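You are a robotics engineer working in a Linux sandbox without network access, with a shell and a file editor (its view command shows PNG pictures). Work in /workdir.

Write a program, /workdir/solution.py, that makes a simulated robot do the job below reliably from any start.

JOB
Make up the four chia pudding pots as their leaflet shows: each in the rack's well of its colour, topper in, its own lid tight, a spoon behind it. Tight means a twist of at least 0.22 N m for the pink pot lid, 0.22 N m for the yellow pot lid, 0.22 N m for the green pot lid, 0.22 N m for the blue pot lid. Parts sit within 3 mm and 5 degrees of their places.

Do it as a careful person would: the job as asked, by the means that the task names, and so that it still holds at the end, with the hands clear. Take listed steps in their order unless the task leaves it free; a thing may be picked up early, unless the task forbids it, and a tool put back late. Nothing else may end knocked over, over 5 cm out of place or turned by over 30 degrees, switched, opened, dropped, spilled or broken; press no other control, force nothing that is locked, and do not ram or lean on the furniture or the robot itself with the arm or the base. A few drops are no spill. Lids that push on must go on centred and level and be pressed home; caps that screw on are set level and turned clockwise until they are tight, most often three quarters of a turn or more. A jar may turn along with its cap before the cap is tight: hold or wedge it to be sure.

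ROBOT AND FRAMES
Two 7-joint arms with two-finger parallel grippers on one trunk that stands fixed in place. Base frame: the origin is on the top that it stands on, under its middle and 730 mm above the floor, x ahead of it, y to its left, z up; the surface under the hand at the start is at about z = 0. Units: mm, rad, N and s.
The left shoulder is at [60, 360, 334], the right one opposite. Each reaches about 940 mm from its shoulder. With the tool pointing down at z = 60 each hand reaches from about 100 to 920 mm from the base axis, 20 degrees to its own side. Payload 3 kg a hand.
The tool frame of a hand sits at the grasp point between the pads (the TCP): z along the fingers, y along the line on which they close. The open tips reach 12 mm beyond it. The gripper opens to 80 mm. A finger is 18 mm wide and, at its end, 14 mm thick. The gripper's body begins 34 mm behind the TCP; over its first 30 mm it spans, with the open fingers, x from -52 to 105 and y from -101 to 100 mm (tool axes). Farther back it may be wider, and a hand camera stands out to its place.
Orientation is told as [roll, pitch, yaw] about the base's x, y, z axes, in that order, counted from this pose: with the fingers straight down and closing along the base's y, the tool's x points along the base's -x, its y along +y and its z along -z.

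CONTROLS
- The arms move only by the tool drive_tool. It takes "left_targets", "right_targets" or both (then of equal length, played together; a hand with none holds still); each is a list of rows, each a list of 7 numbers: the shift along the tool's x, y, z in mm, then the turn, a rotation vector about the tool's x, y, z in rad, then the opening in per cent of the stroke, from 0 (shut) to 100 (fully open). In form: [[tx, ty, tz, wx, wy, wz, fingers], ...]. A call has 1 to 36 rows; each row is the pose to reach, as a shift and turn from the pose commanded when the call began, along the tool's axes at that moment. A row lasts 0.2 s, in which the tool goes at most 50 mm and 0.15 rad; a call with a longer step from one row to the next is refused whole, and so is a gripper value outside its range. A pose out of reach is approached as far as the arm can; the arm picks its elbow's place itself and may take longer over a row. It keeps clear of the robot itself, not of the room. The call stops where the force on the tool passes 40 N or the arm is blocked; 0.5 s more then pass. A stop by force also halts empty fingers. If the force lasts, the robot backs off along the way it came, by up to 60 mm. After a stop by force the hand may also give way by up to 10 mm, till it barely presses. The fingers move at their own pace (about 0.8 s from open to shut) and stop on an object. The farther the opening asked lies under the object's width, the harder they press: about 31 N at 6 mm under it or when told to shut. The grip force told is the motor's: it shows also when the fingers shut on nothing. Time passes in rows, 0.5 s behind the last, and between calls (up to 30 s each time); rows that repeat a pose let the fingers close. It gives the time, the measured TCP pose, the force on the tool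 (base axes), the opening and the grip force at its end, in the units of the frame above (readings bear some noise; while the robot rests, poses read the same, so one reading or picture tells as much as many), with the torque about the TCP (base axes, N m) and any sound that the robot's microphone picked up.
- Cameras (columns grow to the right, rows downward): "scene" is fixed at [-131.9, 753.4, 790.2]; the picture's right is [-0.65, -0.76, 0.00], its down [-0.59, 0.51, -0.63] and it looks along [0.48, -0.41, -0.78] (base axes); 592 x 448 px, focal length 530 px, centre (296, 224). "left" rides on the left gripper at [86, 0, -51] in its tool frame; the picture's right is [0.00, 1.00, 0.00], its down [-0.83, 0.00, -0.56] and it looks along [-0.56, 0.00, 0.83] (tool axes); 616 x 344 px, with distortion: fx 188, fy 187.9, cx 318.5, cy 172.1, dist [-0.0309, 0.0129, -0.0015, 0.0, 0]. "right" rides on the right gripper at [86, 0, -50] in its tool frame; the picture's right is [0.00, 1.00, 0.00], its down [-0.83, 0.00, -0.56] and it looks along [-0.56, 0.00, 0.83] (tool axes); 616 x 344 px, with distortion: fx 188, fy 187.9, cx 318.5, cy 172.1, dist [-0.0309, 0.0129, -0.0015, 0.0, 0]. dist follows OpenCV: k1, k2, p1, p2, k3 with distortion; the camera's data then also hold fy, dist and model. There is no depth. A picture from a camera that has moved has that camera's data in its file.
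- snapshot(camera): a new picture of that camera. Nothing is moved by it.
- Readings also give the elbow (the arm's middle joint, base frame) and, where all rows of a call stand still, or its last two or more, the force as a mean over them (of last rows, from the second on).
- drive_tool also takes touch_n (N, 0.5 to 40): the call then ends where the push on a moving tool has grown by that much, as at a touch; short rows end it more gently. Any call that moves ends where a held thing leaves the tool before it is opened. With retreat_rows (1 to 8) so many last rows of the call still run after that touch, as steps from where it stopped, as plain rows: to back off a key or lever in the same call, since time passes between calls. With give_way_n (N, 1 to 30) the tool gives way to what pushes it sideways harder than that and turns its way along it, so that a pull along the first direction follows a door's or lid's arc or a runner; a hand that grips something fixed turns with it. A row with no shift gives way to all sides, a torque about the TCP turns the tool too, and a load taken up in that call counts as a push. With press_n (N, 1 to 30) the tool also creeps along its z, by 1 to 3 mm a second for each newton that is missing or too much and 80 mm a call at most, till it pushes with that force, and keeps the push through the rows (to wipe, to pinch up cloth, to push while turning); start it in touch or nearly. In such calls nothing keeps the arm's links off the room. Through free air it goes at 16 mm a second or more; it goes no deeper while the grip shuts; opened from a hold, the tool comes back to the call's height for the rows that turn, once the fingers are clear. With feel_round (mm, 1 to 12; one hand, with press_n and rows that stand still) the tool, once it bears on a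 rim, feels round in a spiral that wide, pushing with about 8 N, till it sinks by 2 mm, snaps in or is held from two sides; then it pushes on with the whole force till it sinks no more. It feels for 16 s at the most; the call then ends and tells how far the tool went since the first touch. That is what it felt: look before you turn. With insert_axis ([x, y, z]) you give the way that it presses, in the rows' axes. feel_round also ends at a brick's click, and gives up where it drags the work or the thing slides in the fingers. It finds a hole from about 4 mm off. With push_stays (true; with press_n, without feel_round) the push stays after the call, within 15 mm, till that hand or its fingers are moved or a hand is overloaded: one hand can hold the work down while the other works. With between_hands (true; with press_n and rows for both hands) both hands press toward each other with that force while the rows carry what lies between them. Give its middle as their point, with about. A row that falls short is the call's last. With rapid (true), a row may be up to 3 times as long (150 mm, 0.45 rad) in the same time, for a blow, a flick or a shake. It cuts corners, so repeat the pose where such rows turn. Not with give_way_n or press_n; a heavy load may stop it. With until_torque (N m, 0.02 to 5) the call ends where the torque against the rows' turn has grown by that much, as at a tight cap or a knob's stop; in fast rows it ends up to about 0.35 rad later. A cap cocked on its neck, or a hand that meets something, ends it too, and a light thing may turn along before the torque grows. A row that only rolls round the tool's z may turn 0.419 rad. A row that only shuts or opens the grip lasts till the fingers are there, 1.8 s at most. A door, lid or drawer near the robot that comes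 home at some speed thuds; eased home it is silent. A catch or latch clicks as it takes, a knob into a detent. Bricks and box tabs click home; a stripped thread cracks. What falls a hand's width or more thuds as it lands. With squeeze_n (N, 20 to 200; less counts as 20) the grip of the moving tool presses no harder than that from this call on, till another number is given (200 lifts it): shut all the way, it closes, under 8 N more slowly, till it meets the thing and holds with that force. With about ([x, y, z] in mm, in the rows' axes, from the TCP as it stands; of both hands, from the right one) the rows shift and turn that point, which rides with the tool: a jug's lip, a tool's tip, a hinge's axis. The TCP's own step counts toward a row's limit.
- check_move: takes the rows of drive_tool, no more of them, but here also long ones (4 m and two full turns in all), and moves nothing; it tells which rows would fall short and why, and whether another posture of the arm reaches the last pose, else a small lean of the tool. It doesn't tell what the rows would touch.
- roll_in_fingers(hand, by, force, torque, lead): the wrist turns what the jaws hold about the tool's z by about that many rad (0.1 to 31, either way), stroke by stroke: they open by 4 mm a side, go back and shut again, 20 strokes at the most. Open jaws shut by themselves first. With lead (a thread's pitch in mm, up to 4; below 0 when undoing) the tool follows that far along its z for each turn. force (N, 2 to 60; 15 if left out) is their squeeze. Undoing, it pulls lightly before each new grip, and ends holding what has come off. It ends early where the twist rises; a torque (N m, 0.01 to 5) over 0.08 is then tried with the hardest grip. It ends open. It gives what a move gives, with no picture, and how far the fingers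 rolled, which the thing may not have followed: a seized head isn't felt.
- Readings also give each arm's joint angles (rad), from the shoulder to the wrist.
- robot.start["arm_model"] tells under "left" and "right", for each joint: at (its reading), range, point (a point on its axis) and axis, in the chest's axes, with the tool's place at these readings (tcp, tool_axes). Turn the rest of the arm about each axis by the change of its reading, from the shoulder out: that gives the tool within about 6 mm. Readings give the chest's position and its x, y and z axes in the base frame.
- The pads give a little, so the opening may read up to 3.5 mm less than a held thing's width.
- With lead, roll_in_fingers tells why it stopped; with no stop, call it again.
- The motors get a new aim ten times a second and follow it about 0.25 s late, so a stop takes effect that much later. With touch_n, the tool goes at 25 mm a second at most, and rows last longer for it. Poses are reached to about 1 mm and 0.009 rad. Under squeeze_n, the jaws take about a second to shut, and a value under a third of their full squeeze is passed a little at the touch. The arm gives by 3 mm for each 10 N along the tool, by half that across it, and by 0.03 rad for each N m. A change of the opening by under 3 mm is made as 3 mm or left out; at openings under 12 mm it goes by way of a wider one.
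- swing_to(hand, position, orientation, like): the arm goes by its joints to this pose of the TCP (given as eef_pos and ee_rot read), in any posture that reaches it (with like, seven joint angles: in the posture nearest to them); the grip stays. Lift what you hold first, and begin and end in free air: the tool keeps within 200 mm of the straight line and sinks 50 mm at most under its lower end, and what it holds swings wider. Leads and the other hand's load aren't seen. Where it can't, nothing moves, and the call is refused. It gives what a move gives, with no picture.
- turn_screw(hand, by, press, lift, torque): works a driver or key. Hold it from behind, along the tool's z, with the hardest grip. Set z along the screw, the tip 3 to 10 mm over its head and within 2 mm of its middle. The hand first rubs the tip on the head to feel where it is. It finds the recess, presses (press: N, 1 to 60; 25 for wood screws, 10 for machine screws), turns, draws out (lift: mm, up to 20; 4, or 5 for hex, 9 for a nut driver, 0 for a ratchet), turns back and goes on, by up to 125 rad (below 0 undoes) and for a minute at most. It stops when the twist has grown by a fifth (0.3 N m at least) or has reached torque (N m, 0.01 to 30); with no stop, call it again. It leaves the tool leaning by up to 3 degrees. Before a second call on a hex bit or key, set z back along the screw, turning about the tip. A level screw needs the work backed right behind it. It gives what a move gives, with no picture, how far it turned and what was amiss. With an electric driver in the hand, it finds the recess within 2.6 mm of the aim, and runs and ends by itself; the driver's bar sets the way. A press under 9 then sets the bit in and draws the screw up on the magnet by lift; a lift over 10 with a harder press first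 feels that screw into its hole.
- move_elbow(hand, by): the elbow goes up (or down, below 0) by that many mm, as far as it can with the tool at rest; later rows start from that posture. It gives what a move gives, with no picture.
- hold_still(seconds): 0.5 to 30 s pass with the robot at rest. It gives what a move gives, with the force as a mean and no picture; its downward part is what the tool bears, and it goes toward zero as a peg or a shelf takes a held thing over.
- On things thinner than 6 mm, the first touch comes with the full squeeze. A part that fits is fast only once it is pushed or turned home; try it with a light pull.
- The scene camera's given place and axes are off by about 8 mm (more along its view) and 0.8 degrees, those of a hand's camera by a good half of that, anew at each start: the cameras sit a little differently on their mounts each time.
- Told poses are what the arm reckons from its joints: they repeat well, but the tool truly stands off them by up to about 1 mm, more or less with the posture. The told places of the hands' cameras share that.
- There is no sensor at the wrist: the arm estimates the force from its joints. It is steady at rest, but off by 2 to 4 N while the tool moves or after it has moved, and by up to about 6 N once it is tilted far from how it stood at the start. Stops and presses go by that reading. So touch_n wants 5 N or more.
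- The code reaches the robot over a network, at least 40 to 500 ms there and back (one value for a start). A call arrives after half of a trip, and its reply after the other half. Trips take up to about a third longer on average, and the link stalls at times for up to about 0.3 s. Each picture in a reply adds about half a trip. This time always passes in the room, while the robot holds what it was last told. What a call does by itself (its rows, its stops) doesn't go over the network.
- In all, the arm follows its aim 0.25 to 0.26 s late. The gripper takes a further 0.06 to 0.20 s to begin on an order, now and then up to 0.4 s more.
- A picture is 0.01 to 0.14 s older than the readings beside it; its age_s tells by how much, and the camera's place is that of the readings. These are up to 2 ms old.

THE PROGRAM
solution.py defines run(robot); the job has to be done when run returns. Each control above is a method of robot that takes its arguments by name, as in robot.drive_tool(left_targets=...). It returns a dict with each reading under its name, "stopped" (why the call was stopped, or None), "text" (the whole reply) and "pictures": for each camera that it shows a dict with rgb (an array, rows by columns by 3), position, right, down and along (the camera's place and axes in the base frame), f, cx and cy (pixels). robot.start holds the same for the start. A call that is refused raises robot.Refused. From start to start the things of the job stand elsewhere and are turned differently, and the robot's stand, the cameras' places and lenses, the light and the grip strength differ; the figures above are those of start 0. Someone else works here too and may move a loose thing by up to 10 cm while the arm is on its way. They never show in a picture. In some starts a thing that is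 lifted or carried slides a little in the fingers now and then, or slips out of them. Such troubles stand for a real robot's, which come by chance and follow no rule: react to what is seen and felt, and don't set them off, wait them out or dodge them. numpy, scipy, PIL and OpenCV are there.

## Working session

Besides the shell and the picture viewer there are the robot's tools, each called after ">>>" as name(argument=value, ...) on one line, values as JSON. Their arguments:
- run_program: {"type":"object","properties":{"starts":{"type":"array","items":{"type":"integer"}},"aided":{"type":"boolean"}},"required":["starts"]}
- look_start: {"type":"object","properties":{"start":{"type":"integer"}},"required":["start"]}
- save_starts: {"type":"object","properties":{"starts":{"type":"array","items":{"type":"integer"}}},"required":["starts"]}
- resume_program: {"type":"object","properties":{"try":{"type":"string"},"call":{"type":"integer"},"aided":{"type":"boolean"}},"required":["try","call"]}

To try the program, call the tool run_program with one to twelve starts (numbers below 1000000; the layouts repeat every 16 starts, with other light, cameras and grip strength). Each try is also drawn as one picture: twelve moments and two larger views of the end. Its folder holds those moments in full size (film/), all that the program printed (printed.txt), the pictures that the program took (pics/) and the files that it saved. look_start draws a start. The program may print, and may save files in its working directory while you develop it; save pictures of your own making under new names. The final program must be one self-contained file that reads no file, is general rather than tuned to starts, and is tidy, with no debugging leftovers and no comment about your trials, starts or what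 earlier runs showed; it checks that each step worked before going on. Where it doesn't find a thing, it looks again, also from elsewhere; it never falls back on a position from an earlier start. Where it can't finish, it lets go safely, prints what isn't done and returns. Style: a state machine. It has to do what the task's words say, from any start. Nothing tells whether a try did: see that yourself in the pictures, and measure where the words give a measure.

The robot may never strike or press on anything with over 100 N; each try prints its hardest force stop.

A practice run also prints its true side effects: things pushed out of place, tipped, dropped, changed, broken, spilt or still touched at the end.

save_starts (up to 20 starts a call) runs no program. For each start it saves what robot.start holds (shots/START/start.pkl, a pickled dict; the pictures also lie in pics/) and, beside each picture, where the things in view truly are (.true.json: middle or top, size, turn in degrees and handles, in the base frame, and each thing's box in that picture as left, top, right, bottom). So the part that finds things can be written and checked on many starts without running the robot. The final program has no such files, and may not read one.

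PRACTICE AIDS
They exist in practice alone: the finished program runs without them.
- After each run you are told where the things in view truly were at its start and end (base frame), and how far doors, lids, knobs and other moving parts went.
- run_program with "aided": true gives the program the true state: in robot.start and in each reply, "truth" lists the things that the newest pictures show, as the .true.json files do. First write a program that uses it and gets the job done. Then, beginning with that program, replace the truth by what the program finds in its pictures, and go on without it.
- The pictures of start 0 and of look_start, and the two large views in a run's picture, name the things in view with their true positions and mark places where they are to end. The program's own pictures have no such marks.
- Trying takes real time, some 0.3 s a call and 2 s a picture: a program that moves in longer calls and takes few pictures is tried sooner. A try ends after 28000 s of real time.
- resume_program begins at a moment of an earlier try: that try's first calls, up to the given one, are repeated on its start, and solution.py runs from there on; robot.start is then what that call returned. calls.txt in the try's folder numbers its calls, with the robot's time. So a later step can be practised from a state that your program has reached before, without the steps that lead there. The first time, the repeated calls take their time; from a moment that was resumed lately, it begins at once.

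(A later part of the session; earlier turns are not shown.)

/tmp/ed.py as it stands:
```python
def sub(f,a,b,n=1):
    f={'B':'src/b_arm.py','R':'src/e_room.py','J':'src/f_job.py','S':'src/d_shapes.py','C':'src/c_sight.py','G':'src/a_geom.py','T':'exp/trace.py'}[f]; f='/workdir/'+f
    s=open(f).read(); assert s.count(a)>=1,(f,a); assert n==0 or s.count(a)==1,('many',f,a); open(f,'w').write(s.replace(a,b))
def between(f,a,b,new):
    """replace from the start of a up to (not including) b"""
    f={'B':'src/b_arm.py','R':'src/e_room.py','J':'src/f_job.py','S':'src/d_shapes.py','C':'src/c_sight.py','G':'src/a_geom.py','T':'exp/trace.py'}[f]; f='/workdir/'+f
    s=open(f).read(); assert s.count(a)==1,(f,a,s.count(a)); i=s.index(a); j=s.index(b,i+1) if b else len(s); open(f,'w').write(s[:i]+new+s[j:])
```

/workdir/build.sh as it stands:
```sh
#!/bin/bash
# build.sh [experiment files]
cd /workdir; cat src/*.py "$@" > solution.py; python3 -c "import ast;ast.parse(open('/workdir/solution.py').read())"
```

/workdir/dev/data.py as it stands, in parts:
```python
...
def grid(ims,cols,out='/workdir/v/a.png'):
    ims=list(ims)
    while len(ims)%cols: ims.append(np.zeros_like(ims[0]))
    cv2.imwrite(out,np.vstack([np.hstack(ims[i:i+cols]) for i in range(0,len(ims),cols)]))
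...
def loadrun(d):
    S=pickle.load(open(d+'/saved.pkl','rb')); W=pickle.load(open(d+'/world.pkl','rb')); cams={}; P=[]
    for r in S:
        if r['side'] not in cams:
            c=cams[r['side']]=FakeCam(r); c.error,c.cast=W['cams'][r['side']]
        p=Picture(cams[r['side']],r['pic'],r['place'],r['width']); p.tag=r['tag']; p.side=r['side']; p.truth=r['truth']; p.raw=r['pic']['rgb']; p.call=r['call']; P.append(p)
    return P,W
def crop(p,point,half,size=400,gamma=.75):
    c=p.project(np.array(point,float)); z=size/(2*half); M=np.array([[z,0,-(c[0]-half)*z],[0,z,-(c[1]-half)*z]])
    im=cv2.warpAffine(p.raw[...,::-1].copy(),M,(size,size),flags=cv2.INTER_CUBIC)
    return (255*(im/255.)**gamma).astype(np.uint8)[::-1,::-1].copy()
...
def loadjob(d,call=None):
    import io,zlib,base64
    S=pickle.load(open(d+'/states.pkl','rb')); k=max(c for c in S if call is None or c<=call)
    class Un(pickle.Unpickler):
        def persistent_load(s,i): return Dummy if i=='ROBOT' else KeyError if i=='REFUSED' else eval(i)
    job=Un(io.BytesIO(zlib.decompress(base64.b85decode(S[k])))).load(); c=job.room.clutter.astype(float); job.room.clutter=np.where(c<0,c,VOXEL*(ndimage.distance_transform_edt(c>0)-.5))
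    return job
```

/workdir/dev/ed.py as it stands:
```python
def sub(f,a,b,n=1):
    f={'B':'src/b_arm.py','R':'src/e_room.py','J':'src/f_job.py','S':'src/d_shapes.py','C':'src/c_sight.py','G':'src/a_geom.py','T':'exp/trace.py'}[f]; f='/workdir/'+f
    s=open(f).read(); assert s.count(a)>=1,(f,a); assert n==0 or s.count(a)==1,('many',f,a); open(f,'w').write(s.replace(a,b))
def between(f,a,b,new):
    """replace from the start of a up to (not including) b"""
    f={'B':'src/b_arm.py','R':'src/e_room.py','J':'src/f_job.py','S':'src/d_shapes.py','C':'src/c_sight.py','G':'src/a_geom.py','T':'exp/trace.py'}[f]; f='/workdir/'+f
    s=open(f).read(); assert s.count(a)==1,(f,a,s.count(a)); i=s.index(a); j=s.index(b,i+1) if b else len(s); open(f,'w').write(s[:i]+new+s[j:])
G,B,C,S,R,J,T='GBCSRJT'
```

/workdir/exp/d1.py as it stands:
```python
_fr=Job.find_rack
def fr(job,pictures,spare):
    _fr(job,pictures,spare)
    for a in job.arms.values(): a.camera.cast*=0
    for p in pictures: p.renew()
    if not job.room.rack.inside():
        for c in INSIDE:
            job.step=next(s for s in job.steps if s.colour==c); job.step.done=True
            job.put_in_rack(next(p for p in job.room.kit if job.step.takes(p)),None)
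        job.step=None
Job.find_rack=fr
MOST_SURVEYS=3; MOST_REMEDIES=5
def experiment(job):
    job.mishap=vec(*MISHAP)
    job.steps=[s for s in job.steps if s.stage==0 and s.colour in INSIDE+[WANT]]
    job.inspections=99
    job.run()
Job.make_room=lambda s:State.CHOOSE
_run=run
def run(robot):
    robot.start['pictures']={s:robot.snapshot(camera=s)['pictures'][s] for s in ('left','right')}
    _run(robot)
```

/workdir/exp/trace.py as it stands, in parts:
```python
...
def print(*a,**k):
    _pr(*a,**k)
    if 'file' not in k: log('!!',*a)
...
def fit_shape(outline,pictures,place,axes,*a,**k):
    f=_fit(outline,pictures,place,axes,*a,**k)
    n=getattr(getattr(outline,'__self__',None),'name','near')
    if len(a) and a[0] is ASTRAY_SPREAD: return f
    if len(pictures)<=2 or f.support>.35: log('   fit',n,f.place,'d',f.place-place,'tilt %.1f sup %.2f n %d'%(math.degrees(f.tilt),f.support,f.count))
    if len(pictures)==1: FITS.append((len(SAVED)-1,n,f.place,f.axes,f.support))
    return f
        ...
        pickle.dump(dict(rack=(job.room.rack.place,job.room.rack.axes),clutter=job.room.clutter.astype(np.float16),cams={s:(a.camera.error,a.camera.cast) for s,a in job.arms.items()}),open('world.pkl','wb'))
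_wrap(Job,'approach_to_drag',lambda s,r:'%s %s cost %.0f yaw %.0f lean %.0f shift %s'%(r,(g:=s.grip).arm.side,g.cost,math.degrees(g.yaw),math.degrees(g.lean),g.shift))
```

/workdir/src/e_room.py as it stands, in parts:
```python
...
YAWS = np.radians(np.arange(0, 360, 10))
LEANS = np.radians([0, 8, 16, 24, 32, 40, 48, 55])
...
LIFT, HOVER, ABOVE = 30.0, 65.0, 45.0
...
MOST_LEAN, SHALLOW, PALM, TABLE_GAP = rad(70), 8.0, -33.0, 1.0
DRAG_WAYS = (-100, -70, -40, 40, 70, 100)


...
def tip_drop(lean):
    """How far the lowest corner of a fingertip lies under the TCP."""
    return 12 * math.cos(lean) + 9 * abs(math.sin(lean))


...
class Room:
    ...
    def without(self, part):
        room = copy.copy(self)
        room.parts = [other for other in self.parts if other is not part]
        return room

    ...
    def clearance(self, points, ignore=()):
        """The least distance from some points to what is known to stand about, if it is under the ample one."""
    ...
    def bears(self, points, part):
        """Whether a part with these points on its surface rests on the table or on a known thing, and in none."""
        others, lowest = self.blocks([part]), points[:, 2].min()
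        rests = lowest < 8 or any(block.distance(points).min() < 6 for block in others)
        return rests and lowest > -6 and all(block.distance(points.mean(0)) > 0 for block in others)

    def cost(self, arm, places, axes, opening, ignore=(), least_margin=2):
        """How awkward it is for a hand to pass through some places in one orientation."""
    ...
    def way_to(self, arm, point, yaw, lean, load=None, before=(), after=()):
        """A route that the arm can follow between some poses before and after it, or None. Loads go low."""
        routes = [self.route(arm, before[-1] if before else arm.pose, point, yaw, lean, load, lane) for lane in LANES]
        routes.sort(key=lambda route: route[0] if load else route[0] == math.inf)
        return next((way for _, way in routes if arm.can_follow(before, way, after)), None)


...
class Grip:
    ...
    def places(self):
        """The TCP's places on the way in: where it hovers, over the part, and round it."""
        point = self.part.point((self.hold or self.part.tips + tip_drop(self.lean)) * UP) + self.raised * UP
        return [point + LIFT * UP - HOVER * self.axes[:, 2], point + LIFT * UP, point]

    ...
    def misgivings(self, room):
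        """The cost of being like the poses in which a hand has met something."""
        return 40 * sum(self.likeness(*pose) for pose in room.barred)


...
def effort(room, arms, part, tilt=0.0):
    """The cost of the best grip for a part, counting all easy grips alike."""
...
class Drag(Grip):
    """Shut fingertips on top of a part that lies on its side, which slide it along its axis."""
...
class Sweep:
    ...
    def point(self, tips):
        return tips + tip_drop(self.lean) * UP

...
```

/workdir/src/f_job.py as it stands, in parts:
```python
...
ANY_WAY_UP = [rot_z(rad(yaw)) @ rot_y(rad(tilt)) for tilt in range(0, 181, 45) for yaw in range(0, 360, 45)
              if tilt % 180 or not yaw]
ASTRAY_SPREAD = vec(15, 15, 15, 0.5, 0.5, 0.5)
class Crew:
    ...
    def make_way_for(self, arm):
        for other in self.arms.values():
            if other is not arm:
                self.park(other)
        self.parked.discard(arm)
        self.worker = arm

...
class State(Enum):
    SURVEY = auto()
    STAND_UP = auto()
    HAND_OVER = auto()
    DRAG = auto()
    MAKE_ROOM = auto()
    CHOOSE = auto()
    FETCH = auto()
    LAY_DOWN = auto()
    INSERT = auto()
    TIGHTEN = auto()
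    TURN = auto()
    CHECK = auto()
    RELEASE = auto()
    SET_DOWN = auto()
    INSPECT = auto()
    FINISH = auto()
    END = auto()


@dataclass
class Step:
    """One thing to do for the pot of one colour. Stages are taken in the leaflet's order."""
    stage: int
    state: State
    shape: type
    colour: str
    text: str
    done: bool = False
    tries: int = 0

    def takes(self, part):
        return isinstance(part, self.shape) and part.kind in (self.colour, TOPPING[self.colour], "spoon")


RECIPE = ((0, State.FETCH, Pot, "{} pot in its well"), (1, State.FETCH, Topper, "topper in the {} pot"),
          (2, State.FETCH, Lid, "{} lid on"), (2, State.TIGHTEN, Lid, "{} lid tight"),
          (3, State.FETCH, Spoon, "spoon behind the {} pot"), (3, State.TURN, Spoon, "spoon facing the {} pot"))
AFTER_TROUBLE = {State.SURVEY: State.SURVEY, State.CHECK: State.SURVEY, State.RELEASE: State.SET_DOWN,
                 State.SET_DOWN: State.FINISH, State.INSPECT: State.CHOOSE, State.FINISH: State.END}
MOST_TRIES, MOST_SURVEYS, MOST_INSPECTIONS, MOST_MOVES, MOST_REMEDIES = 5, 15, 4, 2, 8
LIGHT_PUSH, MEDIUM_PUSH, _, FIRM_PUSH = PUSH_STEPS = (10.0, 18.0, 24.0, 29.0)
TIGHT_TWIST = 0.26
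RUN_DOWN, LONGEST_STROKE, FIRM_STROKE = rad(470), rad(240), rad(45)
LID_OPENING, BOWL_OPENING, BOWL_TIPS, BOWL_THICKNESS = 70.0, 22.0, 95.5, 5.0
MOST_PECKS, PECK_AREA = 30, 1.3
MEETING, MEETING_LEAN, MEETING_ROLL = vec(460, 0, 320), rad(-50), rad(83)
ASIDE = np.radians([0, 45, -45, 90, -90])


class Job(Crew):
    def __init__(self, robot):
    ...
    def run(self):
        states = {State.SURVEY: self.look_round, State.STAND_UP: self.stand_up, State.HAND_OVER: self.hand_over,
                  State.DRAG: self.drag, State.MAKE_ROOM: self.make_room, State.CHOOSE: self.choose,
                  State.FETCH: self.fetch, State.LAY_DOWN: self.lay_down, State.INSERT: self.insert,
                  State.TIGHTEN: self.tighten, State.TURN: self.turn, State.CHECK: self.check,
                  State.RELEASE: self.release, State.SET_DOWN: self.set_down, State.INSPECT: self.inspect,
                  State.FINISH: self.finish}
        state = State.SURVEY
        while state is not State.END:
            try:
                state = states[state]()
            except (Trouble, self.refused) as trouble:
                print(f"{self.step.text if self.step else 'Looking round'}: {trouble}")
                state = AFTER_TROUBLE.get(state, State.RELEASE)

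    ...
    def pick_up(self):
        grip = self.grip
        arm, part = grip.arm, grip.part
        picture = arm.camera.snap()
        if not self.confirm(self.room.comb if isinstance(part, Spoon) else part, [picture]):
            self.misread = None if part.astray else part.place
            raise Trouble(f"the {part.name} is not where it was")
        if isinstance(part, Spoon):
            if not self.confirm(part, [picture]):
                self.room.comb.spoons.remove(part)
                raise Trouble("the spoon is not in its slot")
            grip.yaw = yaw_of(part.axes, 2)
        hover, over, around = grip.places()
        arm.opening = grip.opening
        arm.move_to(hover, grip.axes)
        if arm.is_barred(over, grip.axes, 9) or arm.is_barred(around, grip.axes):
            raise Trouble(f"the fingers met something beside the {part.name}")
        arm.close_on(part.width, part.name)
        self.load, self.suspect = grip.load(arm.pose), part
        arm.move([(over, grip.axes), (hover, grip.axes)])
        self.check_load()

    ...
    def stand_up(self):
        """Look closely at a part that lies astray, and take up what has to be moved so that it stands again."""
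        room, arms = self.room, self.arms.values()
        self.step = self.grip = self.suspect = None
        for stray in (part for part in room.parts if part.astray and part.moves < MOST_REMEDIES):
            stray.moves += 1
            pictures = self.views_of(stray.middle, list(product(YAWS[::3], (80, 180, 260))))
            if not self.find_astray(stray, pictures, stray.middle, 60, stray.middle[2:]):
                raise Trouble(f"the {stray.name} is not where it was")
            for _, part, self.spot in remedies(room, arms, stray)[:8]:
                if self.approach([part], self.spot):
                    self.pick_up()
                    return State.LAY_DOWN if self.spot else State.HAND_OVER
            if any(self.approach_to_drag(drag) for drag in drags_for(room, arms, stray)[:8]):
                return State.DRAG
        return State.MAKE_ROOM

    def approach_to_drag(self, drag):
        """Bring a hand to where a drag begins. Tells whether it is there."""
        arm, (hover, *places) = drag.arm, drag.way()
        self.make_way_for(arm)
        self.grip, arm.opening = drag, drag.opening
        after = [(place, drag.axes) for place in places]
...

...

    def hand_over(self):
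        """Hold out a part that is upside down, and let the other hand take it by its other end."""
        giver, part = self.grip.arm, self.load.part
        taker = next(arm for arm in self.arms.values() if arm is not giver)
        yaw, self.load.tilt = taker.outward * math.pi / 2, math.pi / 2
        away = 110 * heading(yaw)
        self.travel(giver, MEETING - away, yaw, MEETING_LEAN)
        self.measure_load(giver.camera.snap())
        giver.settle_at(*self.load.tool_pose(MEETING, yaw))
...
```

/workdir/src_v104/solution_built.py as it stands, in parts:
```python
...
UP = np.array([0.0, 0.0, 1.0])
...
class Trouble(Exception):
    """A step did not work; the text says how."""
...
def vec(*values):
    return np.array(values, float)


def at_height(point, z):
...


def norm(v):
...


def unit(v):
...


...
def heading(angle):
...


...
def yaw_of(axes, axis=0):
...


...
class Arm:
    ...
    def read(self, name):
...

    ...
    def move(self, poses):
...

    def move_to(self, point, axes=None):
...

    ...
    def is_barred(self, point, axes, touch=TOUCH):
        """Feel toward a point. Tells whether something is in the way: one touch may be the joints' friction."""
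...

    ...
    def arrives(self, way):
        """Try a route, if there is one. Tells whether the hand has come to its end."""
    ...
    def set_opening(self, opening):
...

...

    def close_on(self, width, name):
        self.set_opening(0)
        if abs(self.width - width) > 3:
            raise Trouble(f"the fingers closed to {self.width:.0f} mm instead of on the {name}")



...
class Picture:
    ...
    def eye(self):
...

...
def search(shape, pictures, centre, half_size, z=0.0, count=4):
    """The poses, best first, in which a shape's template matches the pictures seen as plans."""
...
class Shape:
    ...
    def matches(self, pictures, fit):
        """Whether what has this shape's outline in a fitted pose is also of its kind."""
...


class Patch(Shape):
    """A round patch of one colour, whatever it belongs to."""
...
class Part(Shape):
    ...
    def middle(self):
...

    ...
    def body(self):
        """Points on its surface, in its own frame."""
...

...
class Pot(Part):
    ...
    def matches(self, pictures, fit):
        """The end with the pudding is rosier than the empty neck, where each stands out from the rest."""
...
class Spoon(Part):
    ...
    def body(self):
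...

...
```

```bash
cd /workdir; cat > /tmp/e.py <<'EOF'
exec(open('/workdir/dev/ed.py').read())
s=open(R).read() if isinstance(R,str) and R.endswith('.py') else None
import re
def cut(F,a,b,new):
    t=open(F).read(); i=t.index(a); j=t.index(b,i); open(F,'w').write(t[:i]+new+t[j:])
sub(R,'DRAG_WAYS = (-100, -70, -40, 40, 70, 100)\n','NUDGE_WAYS, NUDGE_GAPS = (-100, -70, -40, 40, 70, 100), (22, 34)\n')
cut(R,'@dataclass\nclass Drag(Grip):','@dataclass\nclass Sweep:','''@dataclass
class Nudge(Grip):
    """Shut fingers that come down behind a part that lies on its side, and push it along its axis."""
    shift: np.ndarray = None
    stroke: np.ndarray = None
    opening = 0.0

    def way(self):
        return [*self.places(), self.places()[-1] + self.stroke]


def nudges_for(room, arms, stray):
    """The nudges, best first, that bring a part from where no finger fits beside it to where it can be taken."""
    rest, moved, nudges = room.without(stray), copy.copy(stray), []
    on_its_side = stray.middle[2] < stray.radius + 6 and abs(stray.axes[2, 2]) < 0.15
    for way in NUDGE_WAYS if on_its_side else ():
        shift = way * heading(yaw_of(stray.axes, 2))
        moved.place = stray.place + shift
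        passed = stray.point(stray.body()) + np.outer((0.3, 0.6, 1), shift)[:, None]
        then = effort(rest, arms, moved, moved.settles) if rest.clearance(passed) > -4 else math.inf
        for arm, yaw, lean, gap in product(arms, YAWS[::2], LEANS, NUDGE_GAPS) if then < math.inf else ():
            hold, raised = -gap if way > 0 else stray.height + gap, stray.radius / 3 + tip_drop(lean)
            nudge = Nudge(then + 20 * lean + 0.1 * abs(way), arm, stray, yaw, lean, hold, raised,
                          shift=shift, stroke=shift + (gap - 12) * unit(shift))
            nudge.cost += room.cost(arm, nudge.places(), nudge.axes, nudge.opening) + nudge.misgivings(room)
            nudge.cost += rest.cost(arm, np.linspace(*nudge.way()[-2:], 4), nudge.axes, nudge.opening)
            nudges.append(nudge)
    return sorted((nudge for nudge in nudges if nudge.cost < math.inf), key=lambda nudge: nudge.cost)


''')
sub(J,'    DRAG = auto()\n','    NUDGE = auto()\n')
sub(J,'State.DRAG: self.drag,','State.NUDGE: self.nudge,')
cut(J,'            if any(self.approach_to_drag(drag)','    def hand_over(self):','''            if any(self.approach_for(nudge) for nudge in nudges_for(room, arms, stray)[:8]):
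                return State.NUDGE
        return State.MAKE_ROOM

    def approach_for(self, nudge):
        """Bring a hand to where a nudge begins. Tells whether it is there."""
        arm, (hover, *places) = nudge.arm, nudge.way()
        self.make_way_for(arm)
        self.grip, arm.opening = nudge, nudge.opening
        after = [(place, nudge.axes) for place in places]
        return arm.arrives(self.room.way_to(arm, hover, nudge.yaw, nudge.lean, after=after))

    def nudge(self):
        """Push a part that lies close by something into the open."""
        nudge = self.grip
        arm, part, axes = nudge.arm, nudge.part, nudge.axes
        _, over, behind, end = nudge.way()
        arm.move_to(over, axes)
        if arm.is_barred(behind, axes):
            raise Trouble(f"the fingers met something beside the {part.name}")
        arm.is_barred(end, axes)
        part.place = part.place + at_height(nudge.shift + arm.place - end, 0)
        back = arm.place - 6 * unit(nudge.shift)
        arm.move([(back, axes), (back + LIFT * UP, axes), (back + LIFT * UP - HOVER * axes[:, 2], axes)])
        return State.STAND_UP

''')
sub(B,'''    def close_on(self, width, name):
        self.set_opening(0)
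        if abs(self.width - width) > 3:''','''    def close_on(self, width, name, askew=False):
        self.set_opening(0)
        if not -3 <= self.width - width <= (7 if askew else 3):''')
sub(J,'        arm.close_on(part.width, part.name)\n        self.load, self.suspect','        arm.close_on(part.width, part.name, part.astray)\n        self.load, self.suspect')
EOF
python3 /tmp/e.py; sed -i "s/'drag'/'nudge'/; s/approach_to_drag/approach_for/" exp/trace.py;  awk 'length>120' src/*.py; echo "MISHAP=(430,200,100);INSIDE=['pink','yellow','blue'];WANT='green'" > exp/side.py; ./build.sh exp/trace.py exp/side.py exp/d1.py
```

```text
Traceback (most recent call last):
  File "/tmp/e.py", line 7, in <module>
    cut(R,'@dataclass\nclass Drag(Grip):','@dataclass\nclass Sweep:','''@dataclass
    ~~~^^^^^^^^^^^^^^^^^^^^^^^^^^^^^^^^^^^^^^^^^^^^^^^^^^^^^^^^^^^^^^^^^^^^^^^^^^^
  File "/tmp/e.py", line 5, in cut
    t=open(F).read(); i=t.index(a); j=t.index(b,i); open(F,'w').write(t[:i]+new+t[j:])
      ~~~~^^^
FileNotFoundError: [Errno 2] No such file or directory: 'R'
```

>>> resume_program(try="099_start1164", call=290)

```text
start 1164: the program crashed; ended at 628 s after 0 calls; force stops 0; side effects: none; picture: runs/109_start1164/film.png
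truly, at the start (base frame, mm): white pot rack middle [336.0, 51.0, 20.0], turned -90.0 degrees; pink pudding pot middle [381.0, -257.0, 39.0], turned -86.0 degrees; strawberry topper middle [133.0, -224.0, 13.0], turned -61.0 degrees; bamboo spoon middle [471.0, 119.0, 20.0], turned 90.0 degrees; yellow pudding pot middle [483.0, 253.0, 39.0], turned -95.0 degrees; granola topper middle [184.0, 194.0, 13.0], turned -105.0 degrees; bamboo spoon middle [471.0, 73.0, 20.0], turned 90.0 degrees; green pudding pot middle [347.0, 352.0, 39.0], turned -102.0 degrees; strawberry topper middle [329.0, 271.0, 13.0], turned -79.0 degrees; bamboo spoon middle [471.0, 27.0, 20.0], turned 90.0 degrees; blue pudding pot middle [462.0, -135.0, 39.0], turned -97.0 degrees; granola topper middle [319.0, -165.0, 13.0], turned -95.0 degrees; bamboo spoon middle [471.0, -19.0, 20.0], turned 90.0 degrees; pink pot lid middle [193.0, 352.0, 14.0], turned -54.0 degrees; yellow pot lid middle [206.0, -96.0, 14.0], turned 174.0 degrees; green pot lid middle [504.0, -256.0, 14.0], turned -96.0 degrees
truly, at the end (base frame, mm): white pot rack middle [336.0, 51.0, 20.0], turned -90.0 degrees; pink pudding pot middle [321.0, 181.0, 45.0], turned -99.0 degrees; bamboo spoon middle [471.0, 119.0, 20.0], turned 90.0 degrees; yellow pudding pot middle [321.0, 95.0, 45.0], turned -40.0 degrees; granola topper middle [184.0, 194.0, 13.0], turned -105.0 degrees; bamboo spoon middle [471.0, 73.0, 20.0], turned 90.0 degrees; green pudding pot middle [416.0, 197.0, 27.0], turned -178.0 degrees; strawberry topper middle [329.0, 271.0, 13.0], turned -79.0 degrees; bamboo spoon middle [471.0, 27.0, 20.0], turned 90.0 degrees; blue pudding pot middle [320.0, -77.0, 45.0], turned -136.0 degrees; granola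 topper middle [319.0, -165.0, 13.0], turned -95.0 degrees; bamboo spoon middle [471.0, -19.0, 20.0], turned 90.0 degrees; pink pot lid middle [193.0, 352.0, 14.0], turned -54.0 degrees; yellow pot lid middle [206.0, -96.0, 14.0], turned 174.0 degrees; green pot lid middle [504.0, -256.0, 14.0], turned -96.0 degrees; blue pot lid middle [522.0, 368.0, 14.0], turned -89.0 degrees
Traceback (most recent call last):
  File "solution.py", line 2398, in <module>
    for n in ('look_round','stand_up','hand_over','nudge','make_room','lay_down','fetch','insert','tighten','turn','check','release','set_down','inspect','finish'): _wrap(Job,n)
                                                                                                                                                                     ~~~~~^^^^^^^
  File "solution.py", line 2391, in _wrap
    old=getattr(cls,name)
AttributeError: type object 'Job' has no attribute 'nudge'
```

```bash
cd /workdir; d=$(ls -d runs/* | tail -1); grep -n "^==\|find_astray\|approach\|!!" $d/log.txt | cut -c1-170 | head -40; echo "MISHAP=(570,450,100);INSIDE=['pink'];WANT='yellow'" > exp/side.py; ./build.sh exp/trace.py exp/side.py exp/d1.py
```

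```text
(no output)
```

>>> resume_program(try="088_start1144", call=174)

```text
start 1144: the program crashed; ended at 403 s after 0 calls; force stops 0; side effects: none; picture: runs/110_start1144/film.png
truly, at the start (base frame, mm): white pot rack middle [323.0, 250.0, 20.0], turned -90.0 degrees; pink pudding pot middle [333.0, -55.0, 39.0], turned -93.0 degrees; strawberry topper middle [139.0, -22.0, 13.0], turned -114.0 degrees; bamboo spoon middle [464.0, 313.0, 20.0], turned 89.0 degrees; yellow pudding pot middle [499.0, 389.0, 39.0], turned -93.0 degrees; granola topper middle [210.0, 349.0, 13.0], turned -27.0 degrees; bamboo spoon middle [464.0, 267.0, 20.0], turned 89.0 degrees; green pudding pot middle [428.0, 444.0, 39.0], turned -93.0 degrees; strawberry topper middle [343.0, 480.0, 13.0], turned -103.0 degrees; bamboo spoon middle [463.0, 221.0, 20.0], turned 89.0 degrees; blue pudding pot middle [453.0, 59.0, 39.0], turned -117.0 degrees; granola topper middle [365.0, 27.0, 13.0], turned -86.0 degrees; bamboo spoon middle [462.0, 175.0, 20.0], turned 89.0 degrees; yellow pot lid middle [195.0, 131.0, 14.0], turned -103.0 degrees; green pot lid middle [548.0, -56.0, 14.0], turned -83.0 degrees; blue pot lid middle [520.0, 567.0, 14.0], turned -63.0 degrees
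truly, at the end (base frame, mm): white pot rack middle [323.0, 250.0, 20.0], turned -90.0 degrees; pink pudding pot middle [307.0, 379.0, 45.0], turned -163.0 degrees; strawberry topper middle [139.0, -22.0, 13.0], turned -114.0 degrees; bamboo spoon middle [464.0, 313.0, 20.0], turned 89.0 degrees; yellow pudding pot middle [580.0, 505.0, 27.0], turned -62.0 degrees; granola topper middle [239.0, 0.0, 13.0], turned 63.0 degrees; bamboo spoon middle [464.0, 267.0, 20.0], turned 89.0 degrees; green pudding pot middle [428.0, 444.0, 39.0], turned -93.0 degrees; strawberry topper middle [343.0, 480.0, 13.0], turned -103.0 degrees; bamboo spoon middle [463.0, 221.0, 20.0], turned 89.0 degrees; blue pudding pot middle [453.0, 59.0, 39.0], turned -117.0 degrees; granola topper middle [365.0, 27.0, 13.0], turned -86.0 degrees; bamboo spoon middle [462.0, 175.0, 20.0], turned 89.0 degrees; yellow pot lid middle [195.0, 131.0, 14.0], turned -103.0 degrees; green pot lid middle [548.0, -56.0, 14.0], turned -83.0 degrees; blue pot lid middle [518.0, 577.0, 14.0], turned -57.0 degrees
Traceback (most recent call last):
  File "solution.py", line 2398, in <module>
    for n in ('look_round','stand_up','hand_over','nudge','make_room','lay_down','fetch','insert','tighten','turn','check','release','set_down','inspect','finish'): _wrap(Job,n)
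                                                                                                                                                                     ~~~~~^^^^^^^
  File "solution.py", line 2391, in _wrap
    old=getattr(cls,name)
AttributeError: type object 'Job' has no attribute 'nudge'
```

```bash
cd /workdir; d=$(ls -d runs/* | tail -1); grep -n "^==\|find_astray\|approach\|!!" $d/log.txt | cut -c1-170 | head -40
```

```text
(no output)
```

```bash
cd /workdir; cat dev/ed.py; sed -i "/^s=open(R)/d; /^sub(R,'DRAG_WAYS/d; s#t=open(F).read(); i=#F={'R':'src/e_room.py','J':'src/f_job.py'}[F]; t=open(F).read(); i=#" /tmp/e.py; python3 /tmp/e.py && grep -n "DRAG\|rag\b\|NUDGE" src/*.py; awk 'length>120' src/*.py; echo "MISHAP=(430,200,100);INSIDE=['pink','yellow','blue'];WANT='green'" > exp/side.py; ./build.sh exp/trace.py exp/side.py exp/d1.py; cd /tmp && python3 -c "import runpy; runpy.run_path('/workdir/solution.py')" && echo ok
```

```text
def sub(f,a,b,n=1):
    f={'B':'src/b_arm.py','R':'src/e_room.py','J':'src/f_job.py','S':'src/d_shapes.py','C':'src/c_sight.py','G':'src/a_geom.py','T':'exp/trace.py'}[f]; f='/workdir/'+f
    s=open(f).read(); assert s.count(a)>=1,(f,a); assert n==0 or s.count(a)==1,('many',f,a); open(f,'w').write(s.replace(a,b))
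def between(f,a,b,new):
    """replace from the start of a up to (not including) b"""
    f={'B':'src/b_arm.py','R':'src/e_room.py','J':'src/f_job.py','S':'src/d_shapes.py','C':'src/c_sight.py','G':'src/a_geom.py','T':'exp/trace.py'}[f]; f='/workdir/'+f
    s=open(f).read(); assert s.count(a)==1,(f,a,s.count(a)); i=s.index(a); j=s.index(b,i+1) if b else len(s); open(f,'w').write(s[:i]+new+s[j:])
G,B,C,S,R,J,T='GBCSRJT'
src/e_room.py:17:NUDGE_WAYS, NUDGE_GAPS = (-100, -70, -40, 40, 70, 100), (22, 34)
src/e_room.py:410:    for way in NUDGE_WAYS if on_its_side else ():
src/e_room.py:415:        for arm, yaw, lean, gap in product(arms, YAWS[::2], LEANS, NUDGE_GAPS) if then < math.inf else ():
src/f_job.py:200:    NUDGE = auto()
src/f_job.py:258:                  State.NUDGE: self.nudge, State.MAKE_ROOM: self.make_room, State.CHOOSE: self.choose,
src/f_job.py:385:                return State.NUDGE
ok
```

>>> resume_program(try="099_start1164", call=290)

```text
start 1164: the program ran to its end; ended at 916 s after 130 calls; force stops 0; side effects: none; picture: runs/111_start1164/film.png
truly, at the start (base frame, mm): white pot rack middle [336.0, 51.0, 20.0], turned -90.0 degrees; pink pudding pot middle [381.0, -257.0, 39.0], turned -86.0 degrees; strawberry topper middle [133.0, -224.0, 13.0], turned -61.0 degrees; bamboo spoon middle [471.0, 119.0, 20.0], turned 90.0 degrees; yellow pudding pot middle [483.0, 253.0, 39.0], turned -95.0 degrees; granola topper middle [184.0, 194.0, 13.0], turned -105.0 degrees; bamboo spoon middle [471.0, 73.0, 20.0], turned 90.0 degrees; green pudding pot middle [347.0, 352.0, 39.0], turned -102.0 degrees; strawberry topper middle [329.0, 271.0, 13.0], turned -79.0 degrees; bamboo spoon middle [471.0, 27.0, 20.0],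 turned 90.0 degrees; blue pudding pot middle [462.0, -135.0, 39.0], turned -97.0 degrees; granola topper middle [319.0, -165.0, 13.0], turned -95.0 degrees; bamboo spoon middle [471.0, -19.0, 20.0], turned 90.0 degrees; pink pot lid middle [193.0, 352.0, 14.0], turned -54.0 degrees; yellow pot lid middle [206.0, -96.0, 14.0], turned 174.0 degrees; green pot lid middle [504.0, -256.0, 14.0], turned -96.0 degrees
truly, at the end (base frame, mm): white pot rack middle [336.0, 51.0, 20.0], turned -90.0 degrees; pink pudding pot middle [321.0, 181.0, 45.0], turned -99.0 degrees; strawberry topper middle [133.0, -224.0, 13.0], turned -61.0 degrees; bamboo spoon middle [471.0, 119.0, 20.0], turned 90.0 degrees; yellow pudding pot middle [321.0, 95.0, 45.0], turned -40.0 degrees; granola topper middle [184.0, 194.0, 13.0], turned -105.0 degrees; bamboo spoon middle [471.0, 73.0, 20.0], turned 90.0 degrees; green pudding pot middle [320.0, 8.0, 45.0], turned 9.0 degrees; strawberry topper middle [329.0, 271.0, 13.0], turned -79.0 degrees; bamboo spoon middle [471.0, 27.0, 20.0], turned 90.0 degrees; blue pudding pot middle [320.0, -77.0, 45.0], turned -136.0 degrees; granola topper middle [319.0, -165.0, 13.0], turned -95.0 degrees; bamboo spoon middle [471.0, -19.0, 20.0], turned 90.0 degrees; pink pot lid middle [193.0, 352.0, 14.0], turned -54.0 degrees; yellow pot lid middle [206.0, -96.0, 14.0], turned 174.0 degrees; green pot lid middle [504.0, -256.0, 14.0], turned -96.0 degrees
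All four pots are made up.
```

```bash
cd /workdir; d=$(ls -d runs/* | tail -1); grep -n "^==\|find_astray\|approach\|!!" $d/log.txt | cut -c1-170 | head -40; echo "MISHAP=(570,450,100);INSIDE=['pink'];WANT='yellow'" > exp/side.py; ./build.sh exp/trace.py exp/side.py exp/d1.py
```

```text
1:== look_round 
78:   find_astray True [('green pot', array([416.3, 196. ,  26.8]), 90, -88)]
79:== stand_up 
85:   find_astray True [('green pot', array([416.8, 195.4,  27.5]), 90, -88)]
87:   approach_for True right cost 34 yaw 20 lean 0 shift [-2.4 70.  -0. ]
88:== nudge 
93:== stand_up 
100:   find_astray True [('green pot', array([409.7, 266. ,  25.7]), 90, -80)]
103:   approach right green pot [402.8 304.4  25.5] cost 30 yaw 90 lean -12 hold 60.0+0 tilt -10
111:== lay_down 
126:== stand_up 
128:== fetch green pot in its well
131:   approach right green pot [ 390.  -239.9    0. ] cost 2 yaw 290 lean 0 hold None+0 tilt 0
139:== insert green pot in its well
160:== finish green pot in its well
161:!! All four pots are made up.
```

>>> resume_program(try="088_start1144", call=174)

```text
start 1144: the program ran to its end; ended at 794 s after 174 calls; force stops 0; side effects: none; picture: runs/112_start1144/film.png
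truly, at the start (base frame, mm): white pot rack middle [323.0, 250.0, 20.0], turned -90.0 degrees; pink pudding pot middle [333.0, -55.0, 39.0], turned -93.0 degrees; strawberry topper middle [139.0, -22.0, 13.0], turned -114.0 degrees; bamboo spoon middle [464.0, 313.0, 20.0], turned 89.0 degrees; yellow pudding pot middle [499.0, 389.0, 39.0], turned -93.0 degrees; granola topper middle [210.0, 349.0, 13.0], turned -27.0 degrees; bamboo spoon middle [464.0, 267.0, 20.0], turned 89.0 degrees; green pudding pot middle [428.0, 444.0, 39.0], turned -93.0 degrees; strawberry topper middle [343.0, 480.0, 13.0], turned -103.0 degrees; bamboo spoon middle [463.0, 221.0, 20.0], turned 89.0 degrees; blue pudding pot middle [453.0, 59.0, 39.0], turned -117.0 degrees; granola topper middle [365.0, 27.0, 13.0], turned -86.0 degrees; bamboo spoon middle [462.0, 175.0, 20.0], turned 89.0 degrees; yellow pot lid middle [195.0, 131.0, 14.0], turned -103.0 degrees; green pot lid middle [548.0, -56.0, 14.0], turned -83.0 degrees; blue pot lid middle [520.0, 567.0, 14.0], turned -63.0 degrees
truly, at the end (base frame, mm): white pot rack middle [323.0, 250.0, 20.0], turned -90.0 degrees; pink pudding pot middle [307.0, 379.0, 45.0], turned -163.0 degrees; strawberry topper middle [139.0, -22.0, 13.0], turned -114.0 degrees; bamboo spoon middle [464.0, 313.0, 20.0], turned 89.0 degrees; yellow pudding pot middle [580.0, 505.0, 27.0], turned -62.0 degrees; granola topper middle [239.0, 0.0, 13.0], turned 63.0 degrees; bamboo spoon middle [464.0, 267.0, 20.0], turned 89.0 degrees; green pudding pot middle [428.0, 444.0, 39.0], turned -93.0 degrees; strawberry topper middle [343.0, 480.0, 13.0], turned -103.0 degrees; bamboo spoon middle [463.0, 221.0, 20.0], turned 89.0 degrees; blue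 pudding pot middle [453.0, 59.0, 39.0], turned -117.0 degrees; granola topper middle [365.0, 27.0, 13.0], turned -86.0 degrees; bamboo spoon middle [462.0, 175.0, 20.0], turned 89.0 degrees; pink pot lid middle [99.0, 513.0, 14.0], turned 67.0 degrees; yellow pot lid middle [195.0, 131.0, 14.0], turned -103.0 degrees; green pot lid middle [548.0, -56.0, 14.0], turned -83.0 degrees
yellow pot in its well: the part has not been found
yellow pot in its well: the part has not been found
yellow pot in its well: the part has not been found
Not done: yellow pot in its well
```

```bash
cd /workdir; d=$(ls -d runs/* | tail -1); grep -n "^==\|find_astray\|approach\|!!" $d/log.txt | cut -c1-170 | head -40
```

```text
1:== look_round 
88:   find_astray False [('yellow pot', array([ 0.,  0., 39.]), 0, 0)]
89:== stand_up 
91:== fetch yellow pot in its well
92:!! yellow pot in its well: the part has not been found
93:== release yellow pot in its well
96:== check yellow pot in its well
108:== look_round yellow pot in its well
176:   find_astray False [('yellow pot', array([307.3, 292.6,  45. ]), 0, 0)]
177:== stand_up yellow pot in its well
179:== fetch yellow pot in its well
180:!! yellow pot in its well: the part has not been found
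181:== release yellow pot in its well
184:== check yellow pot in its well
196:== look_round yellow pot in its well
267:   find_astray False [('yellow pot', array([307.3, 292.5,  45. ]), 0, 0)]
268:== stand_up yellow pot in its well
270:== fetch yellow pot in its well
271:!! yellow pot in its well: the part has not been found
272:== release yellow pot in its well
275:== check yellow pot in its well
286:== look_round yellow pot in its well
287:== finish yellow pot in its well
288:!! Not done: yellow pot in its well
```

```bash
cd /workdir; grep -n "WELL_CHROMA" src/*.py; cat dev/data.py; sed -n '60,88p' runs/112_start1144/log.txt | grep -v "^#.*[rl][0-9]* t" | cut -c1-150; ls dev
```

```text
src/c_sight.py:9:WELL_CHROMA = {"pink": (0.57, 0.22), "green": (-0.55, -0.49), "blue": (-0.43, 0.49)}
src/f_job.py:100:                  for colour, chroma in WELL_CHROMA.items()]
import sys,glob,pickle,importlib,types,os
import numpy as np, cv2
src=''.join(open(f).read() for f in sorted(glob.glob('/workdir/src/*.py')))
exec(compile(src,'sol','exec'))
class FakeCam:
    def __init__(s,rec):
        place,axes=told_pose(rec['pic']); s.seat=rec['axes'].T@(place-rec['place']),rec['axes'].T@axes
        s.error=np.zeros(6); s.cast=np.zeros(2)
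def load(d):
    S=pickle.load(open(d+'/saved.pkl','rb')); cams={}; P=[]
    for r in S:
        c=cams.setdefault(r['side'],FakeCam(r)); p=Picture(c,r['pic'],r['place'],r['width']); p.tag=r['tag']; p.side=r['side']; p.truth=r['truth']; p.raw=r['pic']['rgb']; P.append(p)
    return cams,P
def alltruth(P):
    T={}
    for p in P:
        for t in p.truth: T[(t['name'],)+tuple(int(round(v/8)) for v in t['centre'][:2])]=t
    out=[]
    for t in T.values():
        if not any(o['name']==t['name'] and np.hypot(*(np.array(o['centre'])-t['centre'])[:2])<8 for o in out): out.append(t)
    return out
def draw(p,outline,f,box=None,z=3,reach=2):
    pts,found,nrm,n=trace(outline,p,f.place,f.axes,p.camera.error,reach)
    E=np.vstack([p.project(f.place+e.points@f.axes.T) for e in outline(f.axes.T@(p.eye-f.place))])
    if box is None:
        c=(E.min(0)+E.max(0))/2; h=(E.max(0)-E.min(0)).max()/2+8; box=(c[0]-h,c[1]-h,2*h,2*h); z=z/(2*h)
    M=np.array([[z,0,-box[0]*z],[0,z,-box[1]*z]],float)
    im=cv2.warpAffine(p.raw[...,::-1].copy(),M,(int(round(box[2]*z)),int(round(box[3]*z))),flags=cv2.INTER_CUBIC)
    im=(255*(im/255.)**.75).astype(np.uint8)
    for A,col in ((E,(0,0,255)),(found,(0,255,255))):
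        for q in A: cv2.circle(im,tuple(int(v) for v in np.clip((M@[*q,1])*16,-1e5,1e5)),16,col,-1,cv2.LINE_AA,4)
    return im[::-1,::-1].copy()
def grid(ims,cols,out='/workdir/v/a.png'):
    ims=list(ims)
    while len(ims)%cols: ims.append(np.zeros_like(ims[0]))
    cv2.imwrite(out,np.vstack([np.hstack(ims[i:i+cols]) for i in range(0,len(ims),cols)]))
def ready(d):
    cams,P=load(d); T=alltruth(P); rack=Rack(); rk=[t for t in T if 'rack' in t['name']][0]
    rack.place=at_height(rk['centre'],0); rack.axes=rot_z(rad(rk['yaw']+90))
    for s in cams:
        ps=[p for p in P if p.side==s]
        f=fit_shape(rack.outline,ps,rack.place,rack.axes,rack.spread,(10,8,6,4,3,2,2),calibrate=True); cams[s].error=f.camera_error
        pts=rack.point(np.array([(x,y,RAIL_TOP) for x in (37,41,45) for y in np.r_[-110:-60:5,-25:26:5,60:110:5]]))
        cams[s].cast=np.median(np.vstack([look_up(p.chroma(),p.project(pts))[look_up(p.clear,p.project(pts))>.9] for p in ps]),0)
    for p in P: p.renew()
    return P,T,rack
def loadrun(d):
    S=pickle.load(open(d+'/saved.pkl','rb')); W=pickle.load(open(d+'/world.pkl','rb')); cams={}; P=[]
    for r in S:
        if r['side'] not in cams:
            c=cams[r['side']]=FakeCam(r); c.error,c.cast=W['cams'][r['side']]
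        p=Picture(cams[r['side']],r['pic'],r['place'],r['width']); p.tag=r['tag']; p.side=r['side']; p.truth=r['truth']; p.raw=r['pic']['rgb']; p.call=r['call']; P.append(p)
    return P,W
def crop(p,point,half,size=400,gamma=.75):
    c=p.project(np.array(point,float)); z=size/(2*half); M=np.array([[z,0,-(c[0]-half)*z],[0,z,-(c[1]-half)*z]])
    im=cv2.warpAffine(p.raw[...,::-1].copy(),M,(size,size),flags=cv2.INTER_CUBIC)
    return (255*(im/255.)**gamma).astype(np.uint8)[::-1,::-1].copy()
class Dummy:
    Refused=KeyError
def loadjob(d,call=None):
    import io,zlib,base64
    S=pickle.load(open(d+'/states.pkl','rb')); k=max(c for c in S if call is None or c<=call)
    class Un(pickle.Unpickler):
        def persistent_load(s,i): return Dummy if i=='ROBOT' else KeyError if i=='REFUSED' else eval(i)
    job=Un(io.BytesIO(zlib.decompress(base64.b85decode(S[k])))).load(); c=job.room.clutter.astype(float); job.room.clutter=np.where(c<0,c,VOXEL*(ndimage.distance_transform_edt(c>0)-.5))
    return job
   fit strawberry topper [342.6 479.3   0. ] d [0.6 1.3 0. ] tilt 0.0 sup 0.94 n 575
   fit strawberry topper [140.8 -21.6   0. ] d [0.8 0.4 0. ] tilt 0.0 sup 0.79 n 304
   fit granola topper [364.9  27.    0. ] d [ 0.9 -1.   0. ] tilt 0.0 sup 0.99 n 604
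   fit granola topper [239.9  -0.2   0. ] d [-0.1 -0.2  0. ] tilt 0.0 sup 0.86 n 429
   fit granola topper [140.8 -21.6   0. ] d [0.8 0.4 0. ] tilt 0.0 sup 0.79 n 304
   fit strawberry topper [239.9  -0.2   0. ] d [-0.1 -0.2  0. ] tilt 0.0 sup 0.86 n 429
   fit strawberry topper [140.8 -21.6   0. ] d [0.8 0.4 0. ] tilt 0.0 sup 0.79 n 304
   fit granola topper [239.9  -0.2   0. ] d [-0.1 -0.2  0. ] tilt 0.0 sup 0.86 n 429
#55 move_elbow t539 [-0.674, -0.806, -0.288, 2.574, -0.218, 1.356, 0.216] [-90.0, -269.8, 609.8] None
#58 pic 10
#61 pic 11
#66 move_elbow t562 [0.192, 0.265, 0.475, 1.716, 0.241, 1.662, 0.642] [204.1, -294.0, 619.9] None
#67 pic 12
#70 pic 13
   fit yellow pot [306.6 291.5  78. ] d [-8.8  7.6  0. ] tilt 180.0 sup 0.49 n 36
   fit yellow pot [306.5 291.7  78. ] d [-4.3 -2.1  0. ] tilt 180.0 sup 0.50 n 37
   fit yellow pot [788. 574.  78.] d [0. 0. 0.] tilt 180.0 sup 0.00 n 0
   fit yellow pot [308.3 294.3  78. ] d [-3.4 -8.5  0. ] tilt 180.0 sup 0.28 n 20
   fit yellow pot [306.3 291.7  78. ] d [ 5.3 -4.   0. ] tilt 180.0 sup 0.50 n 37
   fit yellow pot [306.4 291.6  78. ] d [-0.7  2.   0. ] tilt 180.0 sup 0.50 n 37
   fit yellow pot [-0.  0. 78.] d [0. 0. 0.] tilt 180.0 sup 0.00 n 0
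   find_astray False [('yellow pot', array([ 0.,  0., 39.]), 0, 0)]
base.py
blue.py
camerr.pkl
col.py
data.py
ed.py
final_pics.py
kin.py
lean.py
lean2.py
plan.py
res.py
show.py
snaps.py
t1125.py
t_bias.py
t_carve.py
t_cast.py
t_cast2.py
t_comb.py
t_comb2.py
t_dims.py
t_ends.py
t_ends2.py
t_fall.py
t_find.py
t_flip.py
t_grips.py
t_hem.py
t_hue.py
t_leaf.py
t_mz.py
t_obj.py
t_peck.py
t_plan.py
t_pot.py
t_pot2.py
t_pot3.py
t_probe.py
t_prof.py
t_rack.py
t_rem.py
t_rem2.py
t_rem3.py
t_rem4.py
t_spoon.py
t_spoon2.py
t_spoon3.py
t_srch.py
t_stray.py
t_top.py
tight.py
tight2.py
truth.py
vz.py
```

```bash
cd /workdir; cat > dev/t_1144.py <<'EOF'
exec(open('/workdir/dev/data.py').read())
np.set_printoptions(precision=1, suppress=True)
d='runs/112_start1144'; P,W=loadrun(d); job=loadjob(d,100)
pics=[p for p in P if p.call<=70]
print(len(pics),[(p.call,p.eye.round()) for p in pics])
pot=next(p for p in job.room.kit if p.name=='yellow pot'); pot.astray=True
true=vec(580,505,27)
for z in (25,60,95):
    print(z,[m for m,_ in search(Patch('yellow'),pics,vec(570,450,100),vec(350,350),z,count=3)])
near=sorted(pics,key=lambda p:norm(p.eye-true))[:2]; print([p.call for p in near])
for axes in ANY_WAY_UP:
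    fit=fit_shape(pot.outline,near,true-39*axes[:,2],axes,ASTRAY_SPREAD,(12,8,5,3,2))
    if fit.support>.3: print(fit.place+39*fit.axes[:,2],round(math.degrees(fit.tilt)),round(math.degrees(yaw_of(fit.axes,2))),round(fit.support,2),fit.count,job.room.bears(fit.place+pot.body()@fit.axes.T,pot),pot.matches(near,fit))
print(pot.least_support)
grid([crop(p,true,40,300) for p in sorted(pics,key=lambda p:norm(p.eye-true))[:8]],4)
EOF
python3 dev/t_1144.py; grep -n "^def search" -A32 src/*.py | cut -d- -f3- | cut -c1-140; grep -n "class Patch" -A16 src/*.py | cut -c1-150
```

```text
14 [(8, array([ 351., -134.,  430.])), (12, array([352., 126., 431.])), (19, array([345., 520., 438.])), (23, array([346., 261., 438.])), (27, array([412., 222., 251.])), (31, array([286., 316., 251.])), (35, array([287., 202., 251.])), (43, array([270., 235., 248.])), (47, array([347., 168., 247.])), (51, array([416., 119., 248.])), (58, array([407., 391., 437.])), (61, array([284., 680., 438.])), (67, array([411.,  -4., 433.])), (70, array([ 381., -335.,  430.]))]
25 [array([308., 290.,  25.]), array([598., 518.,  25.]), array([224., 150.,  25.])]
60 [array([570., 496.,  60.]), array([312., 278.,  60.]), array([224., 136.,  60.])]
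95 [array([548., 502.,  95.]), array([560., 478.,  95.]), array([250., 136.,  95.])]
[27, 31]
[596.7 516.4  14.6] 88 26 0.55 24 False True
[582.7 508.5  23.7] 91 25 0.54 21 True True
[578.6 506.8  26.8] 88 29 0.54 22 True True
[576.7 503.9  29.4] 88 -154 0.56 25 True True
[579.  508.6  29.3] 94 -149 0.51 21 True True
[598.8 517.5  13. ] 91 21 0.51 25 False True
[562.5 499.1  40.7] 95 -148 0.6 21 False True
0.4
src/c_sight.py:242:def search(shape, pictures, centre, half_size, z=0.0, count=4):
    """The poses, best first, in which a shape's template matches the pictures seen as plans."""
    cell, band, rim = 2.0, 5.0, 190.0 if len(shape.turns) > 1 else 40.0
    xs, ys = (np.arange(-half - rim, half + rim + 1, cell) + middle for half, middle in zip(half_size, centre))
    ground = np.stack([*np.meshgrid(xs, ys, indexing="ij"), np.full((len(xs), len(ys)), z)], -1)
    around = np.stack(np.meshgrid(*[np.arange(-rim, rim + 1, cell)] * 2, indexing="ij"), -1)
    plans, scores = {}, []
    for turn in shape.turns:
        score = 0
        for cue, height, outside in shape.template(*np.moveaxis(around @ rot_z(turn)[:2, :2], -1, 0)):
            if (cue, height) not in plans:
                plans[cue, height] = mean_plan(pictures, cue, ground + height * UP)
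            inner, outer = (outside < 0) & (outside > -band), (outside >= 0) & (outside < band)
            score += cv2.filter2D(plans[cue, height], -1, inner / inner.sum() - outer / outer.sum())
        scores.append(score)
    skip = int(rim / cell)
    scores, ground = np.array(scores)[:, skip:-skip, skip:-skip], ground[skip:-skip, skip:-skip]
    best = scores.max(0)
    peaks = np.argwhere((best == ndimage.maximum_filter(best, 15)) & (best > 0.01))
    peaks = sorted(map(tuple, peaks), key=lambda peak: -best[peak])[:count]
    return [(ground[i, j], rot_z(shape.turns[scores[:, i, j].argmax()])) for i, j in peaks]


def mean_plan(pictures, cue, points):
    """A cue's mean at level points over the pictures that show them, the nearer counting more."""
    total = weights = 0
    for picture in pictures:
        pixels = picture.project(points)
        weight = look_up(picture.clear, pixels) * (300 / np.linalg.norm(points - picture.eye, axis=-1)) ** 2
        total, weights = total + weight * look_up(picture.shade(cue), pixels), weights + weight
    return (total / (weights + 1e-6)).astype(np.float32)


src/d_shapes.py:148:class Patch(Shape):
src/d_shapes.py-149-    """A round patch of one colour, whatever it belongs to."""
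src/d_shapes.py-150-
src/d_shapes.py-151-    def template(self, x, y):
src/d_shapes.py-152-        return [(self.name, 0.0, (np.hypot(x, y) - LID_RADIUS) / 6)]
src/d_shapes.py-153-
src/d_shapes.py-154-
src/d_shapes.py-155-class Part(Shape):
src/d_shapes.py-156-    """A thing to be put in place.
src/d_shapes.py-157-
src/d_shapes.py-158-    It reads a width between the pads and is held with the fingertips so far over its foot. On the
src/d_shapes.py-159-    way down its foot is guided from the height of entry on, and comes to rest at that of its seat.
src/d_shapes.py-160-    Where it lies astray, any way up, it shows by its patches and is taken at a hold on its axis.
src/d_shapes.py-161-    From a small tilt it settles on its foot by itself.
src/d_shapes.py-162-    """
src/d_shapes.py-163-    height = width = tips = entry = seat = 0.0
src/d_shapes.py-164-    tolerance, rests, holds, settles = 5.0, (0,), (20.0, 25.0), rad(28)
```

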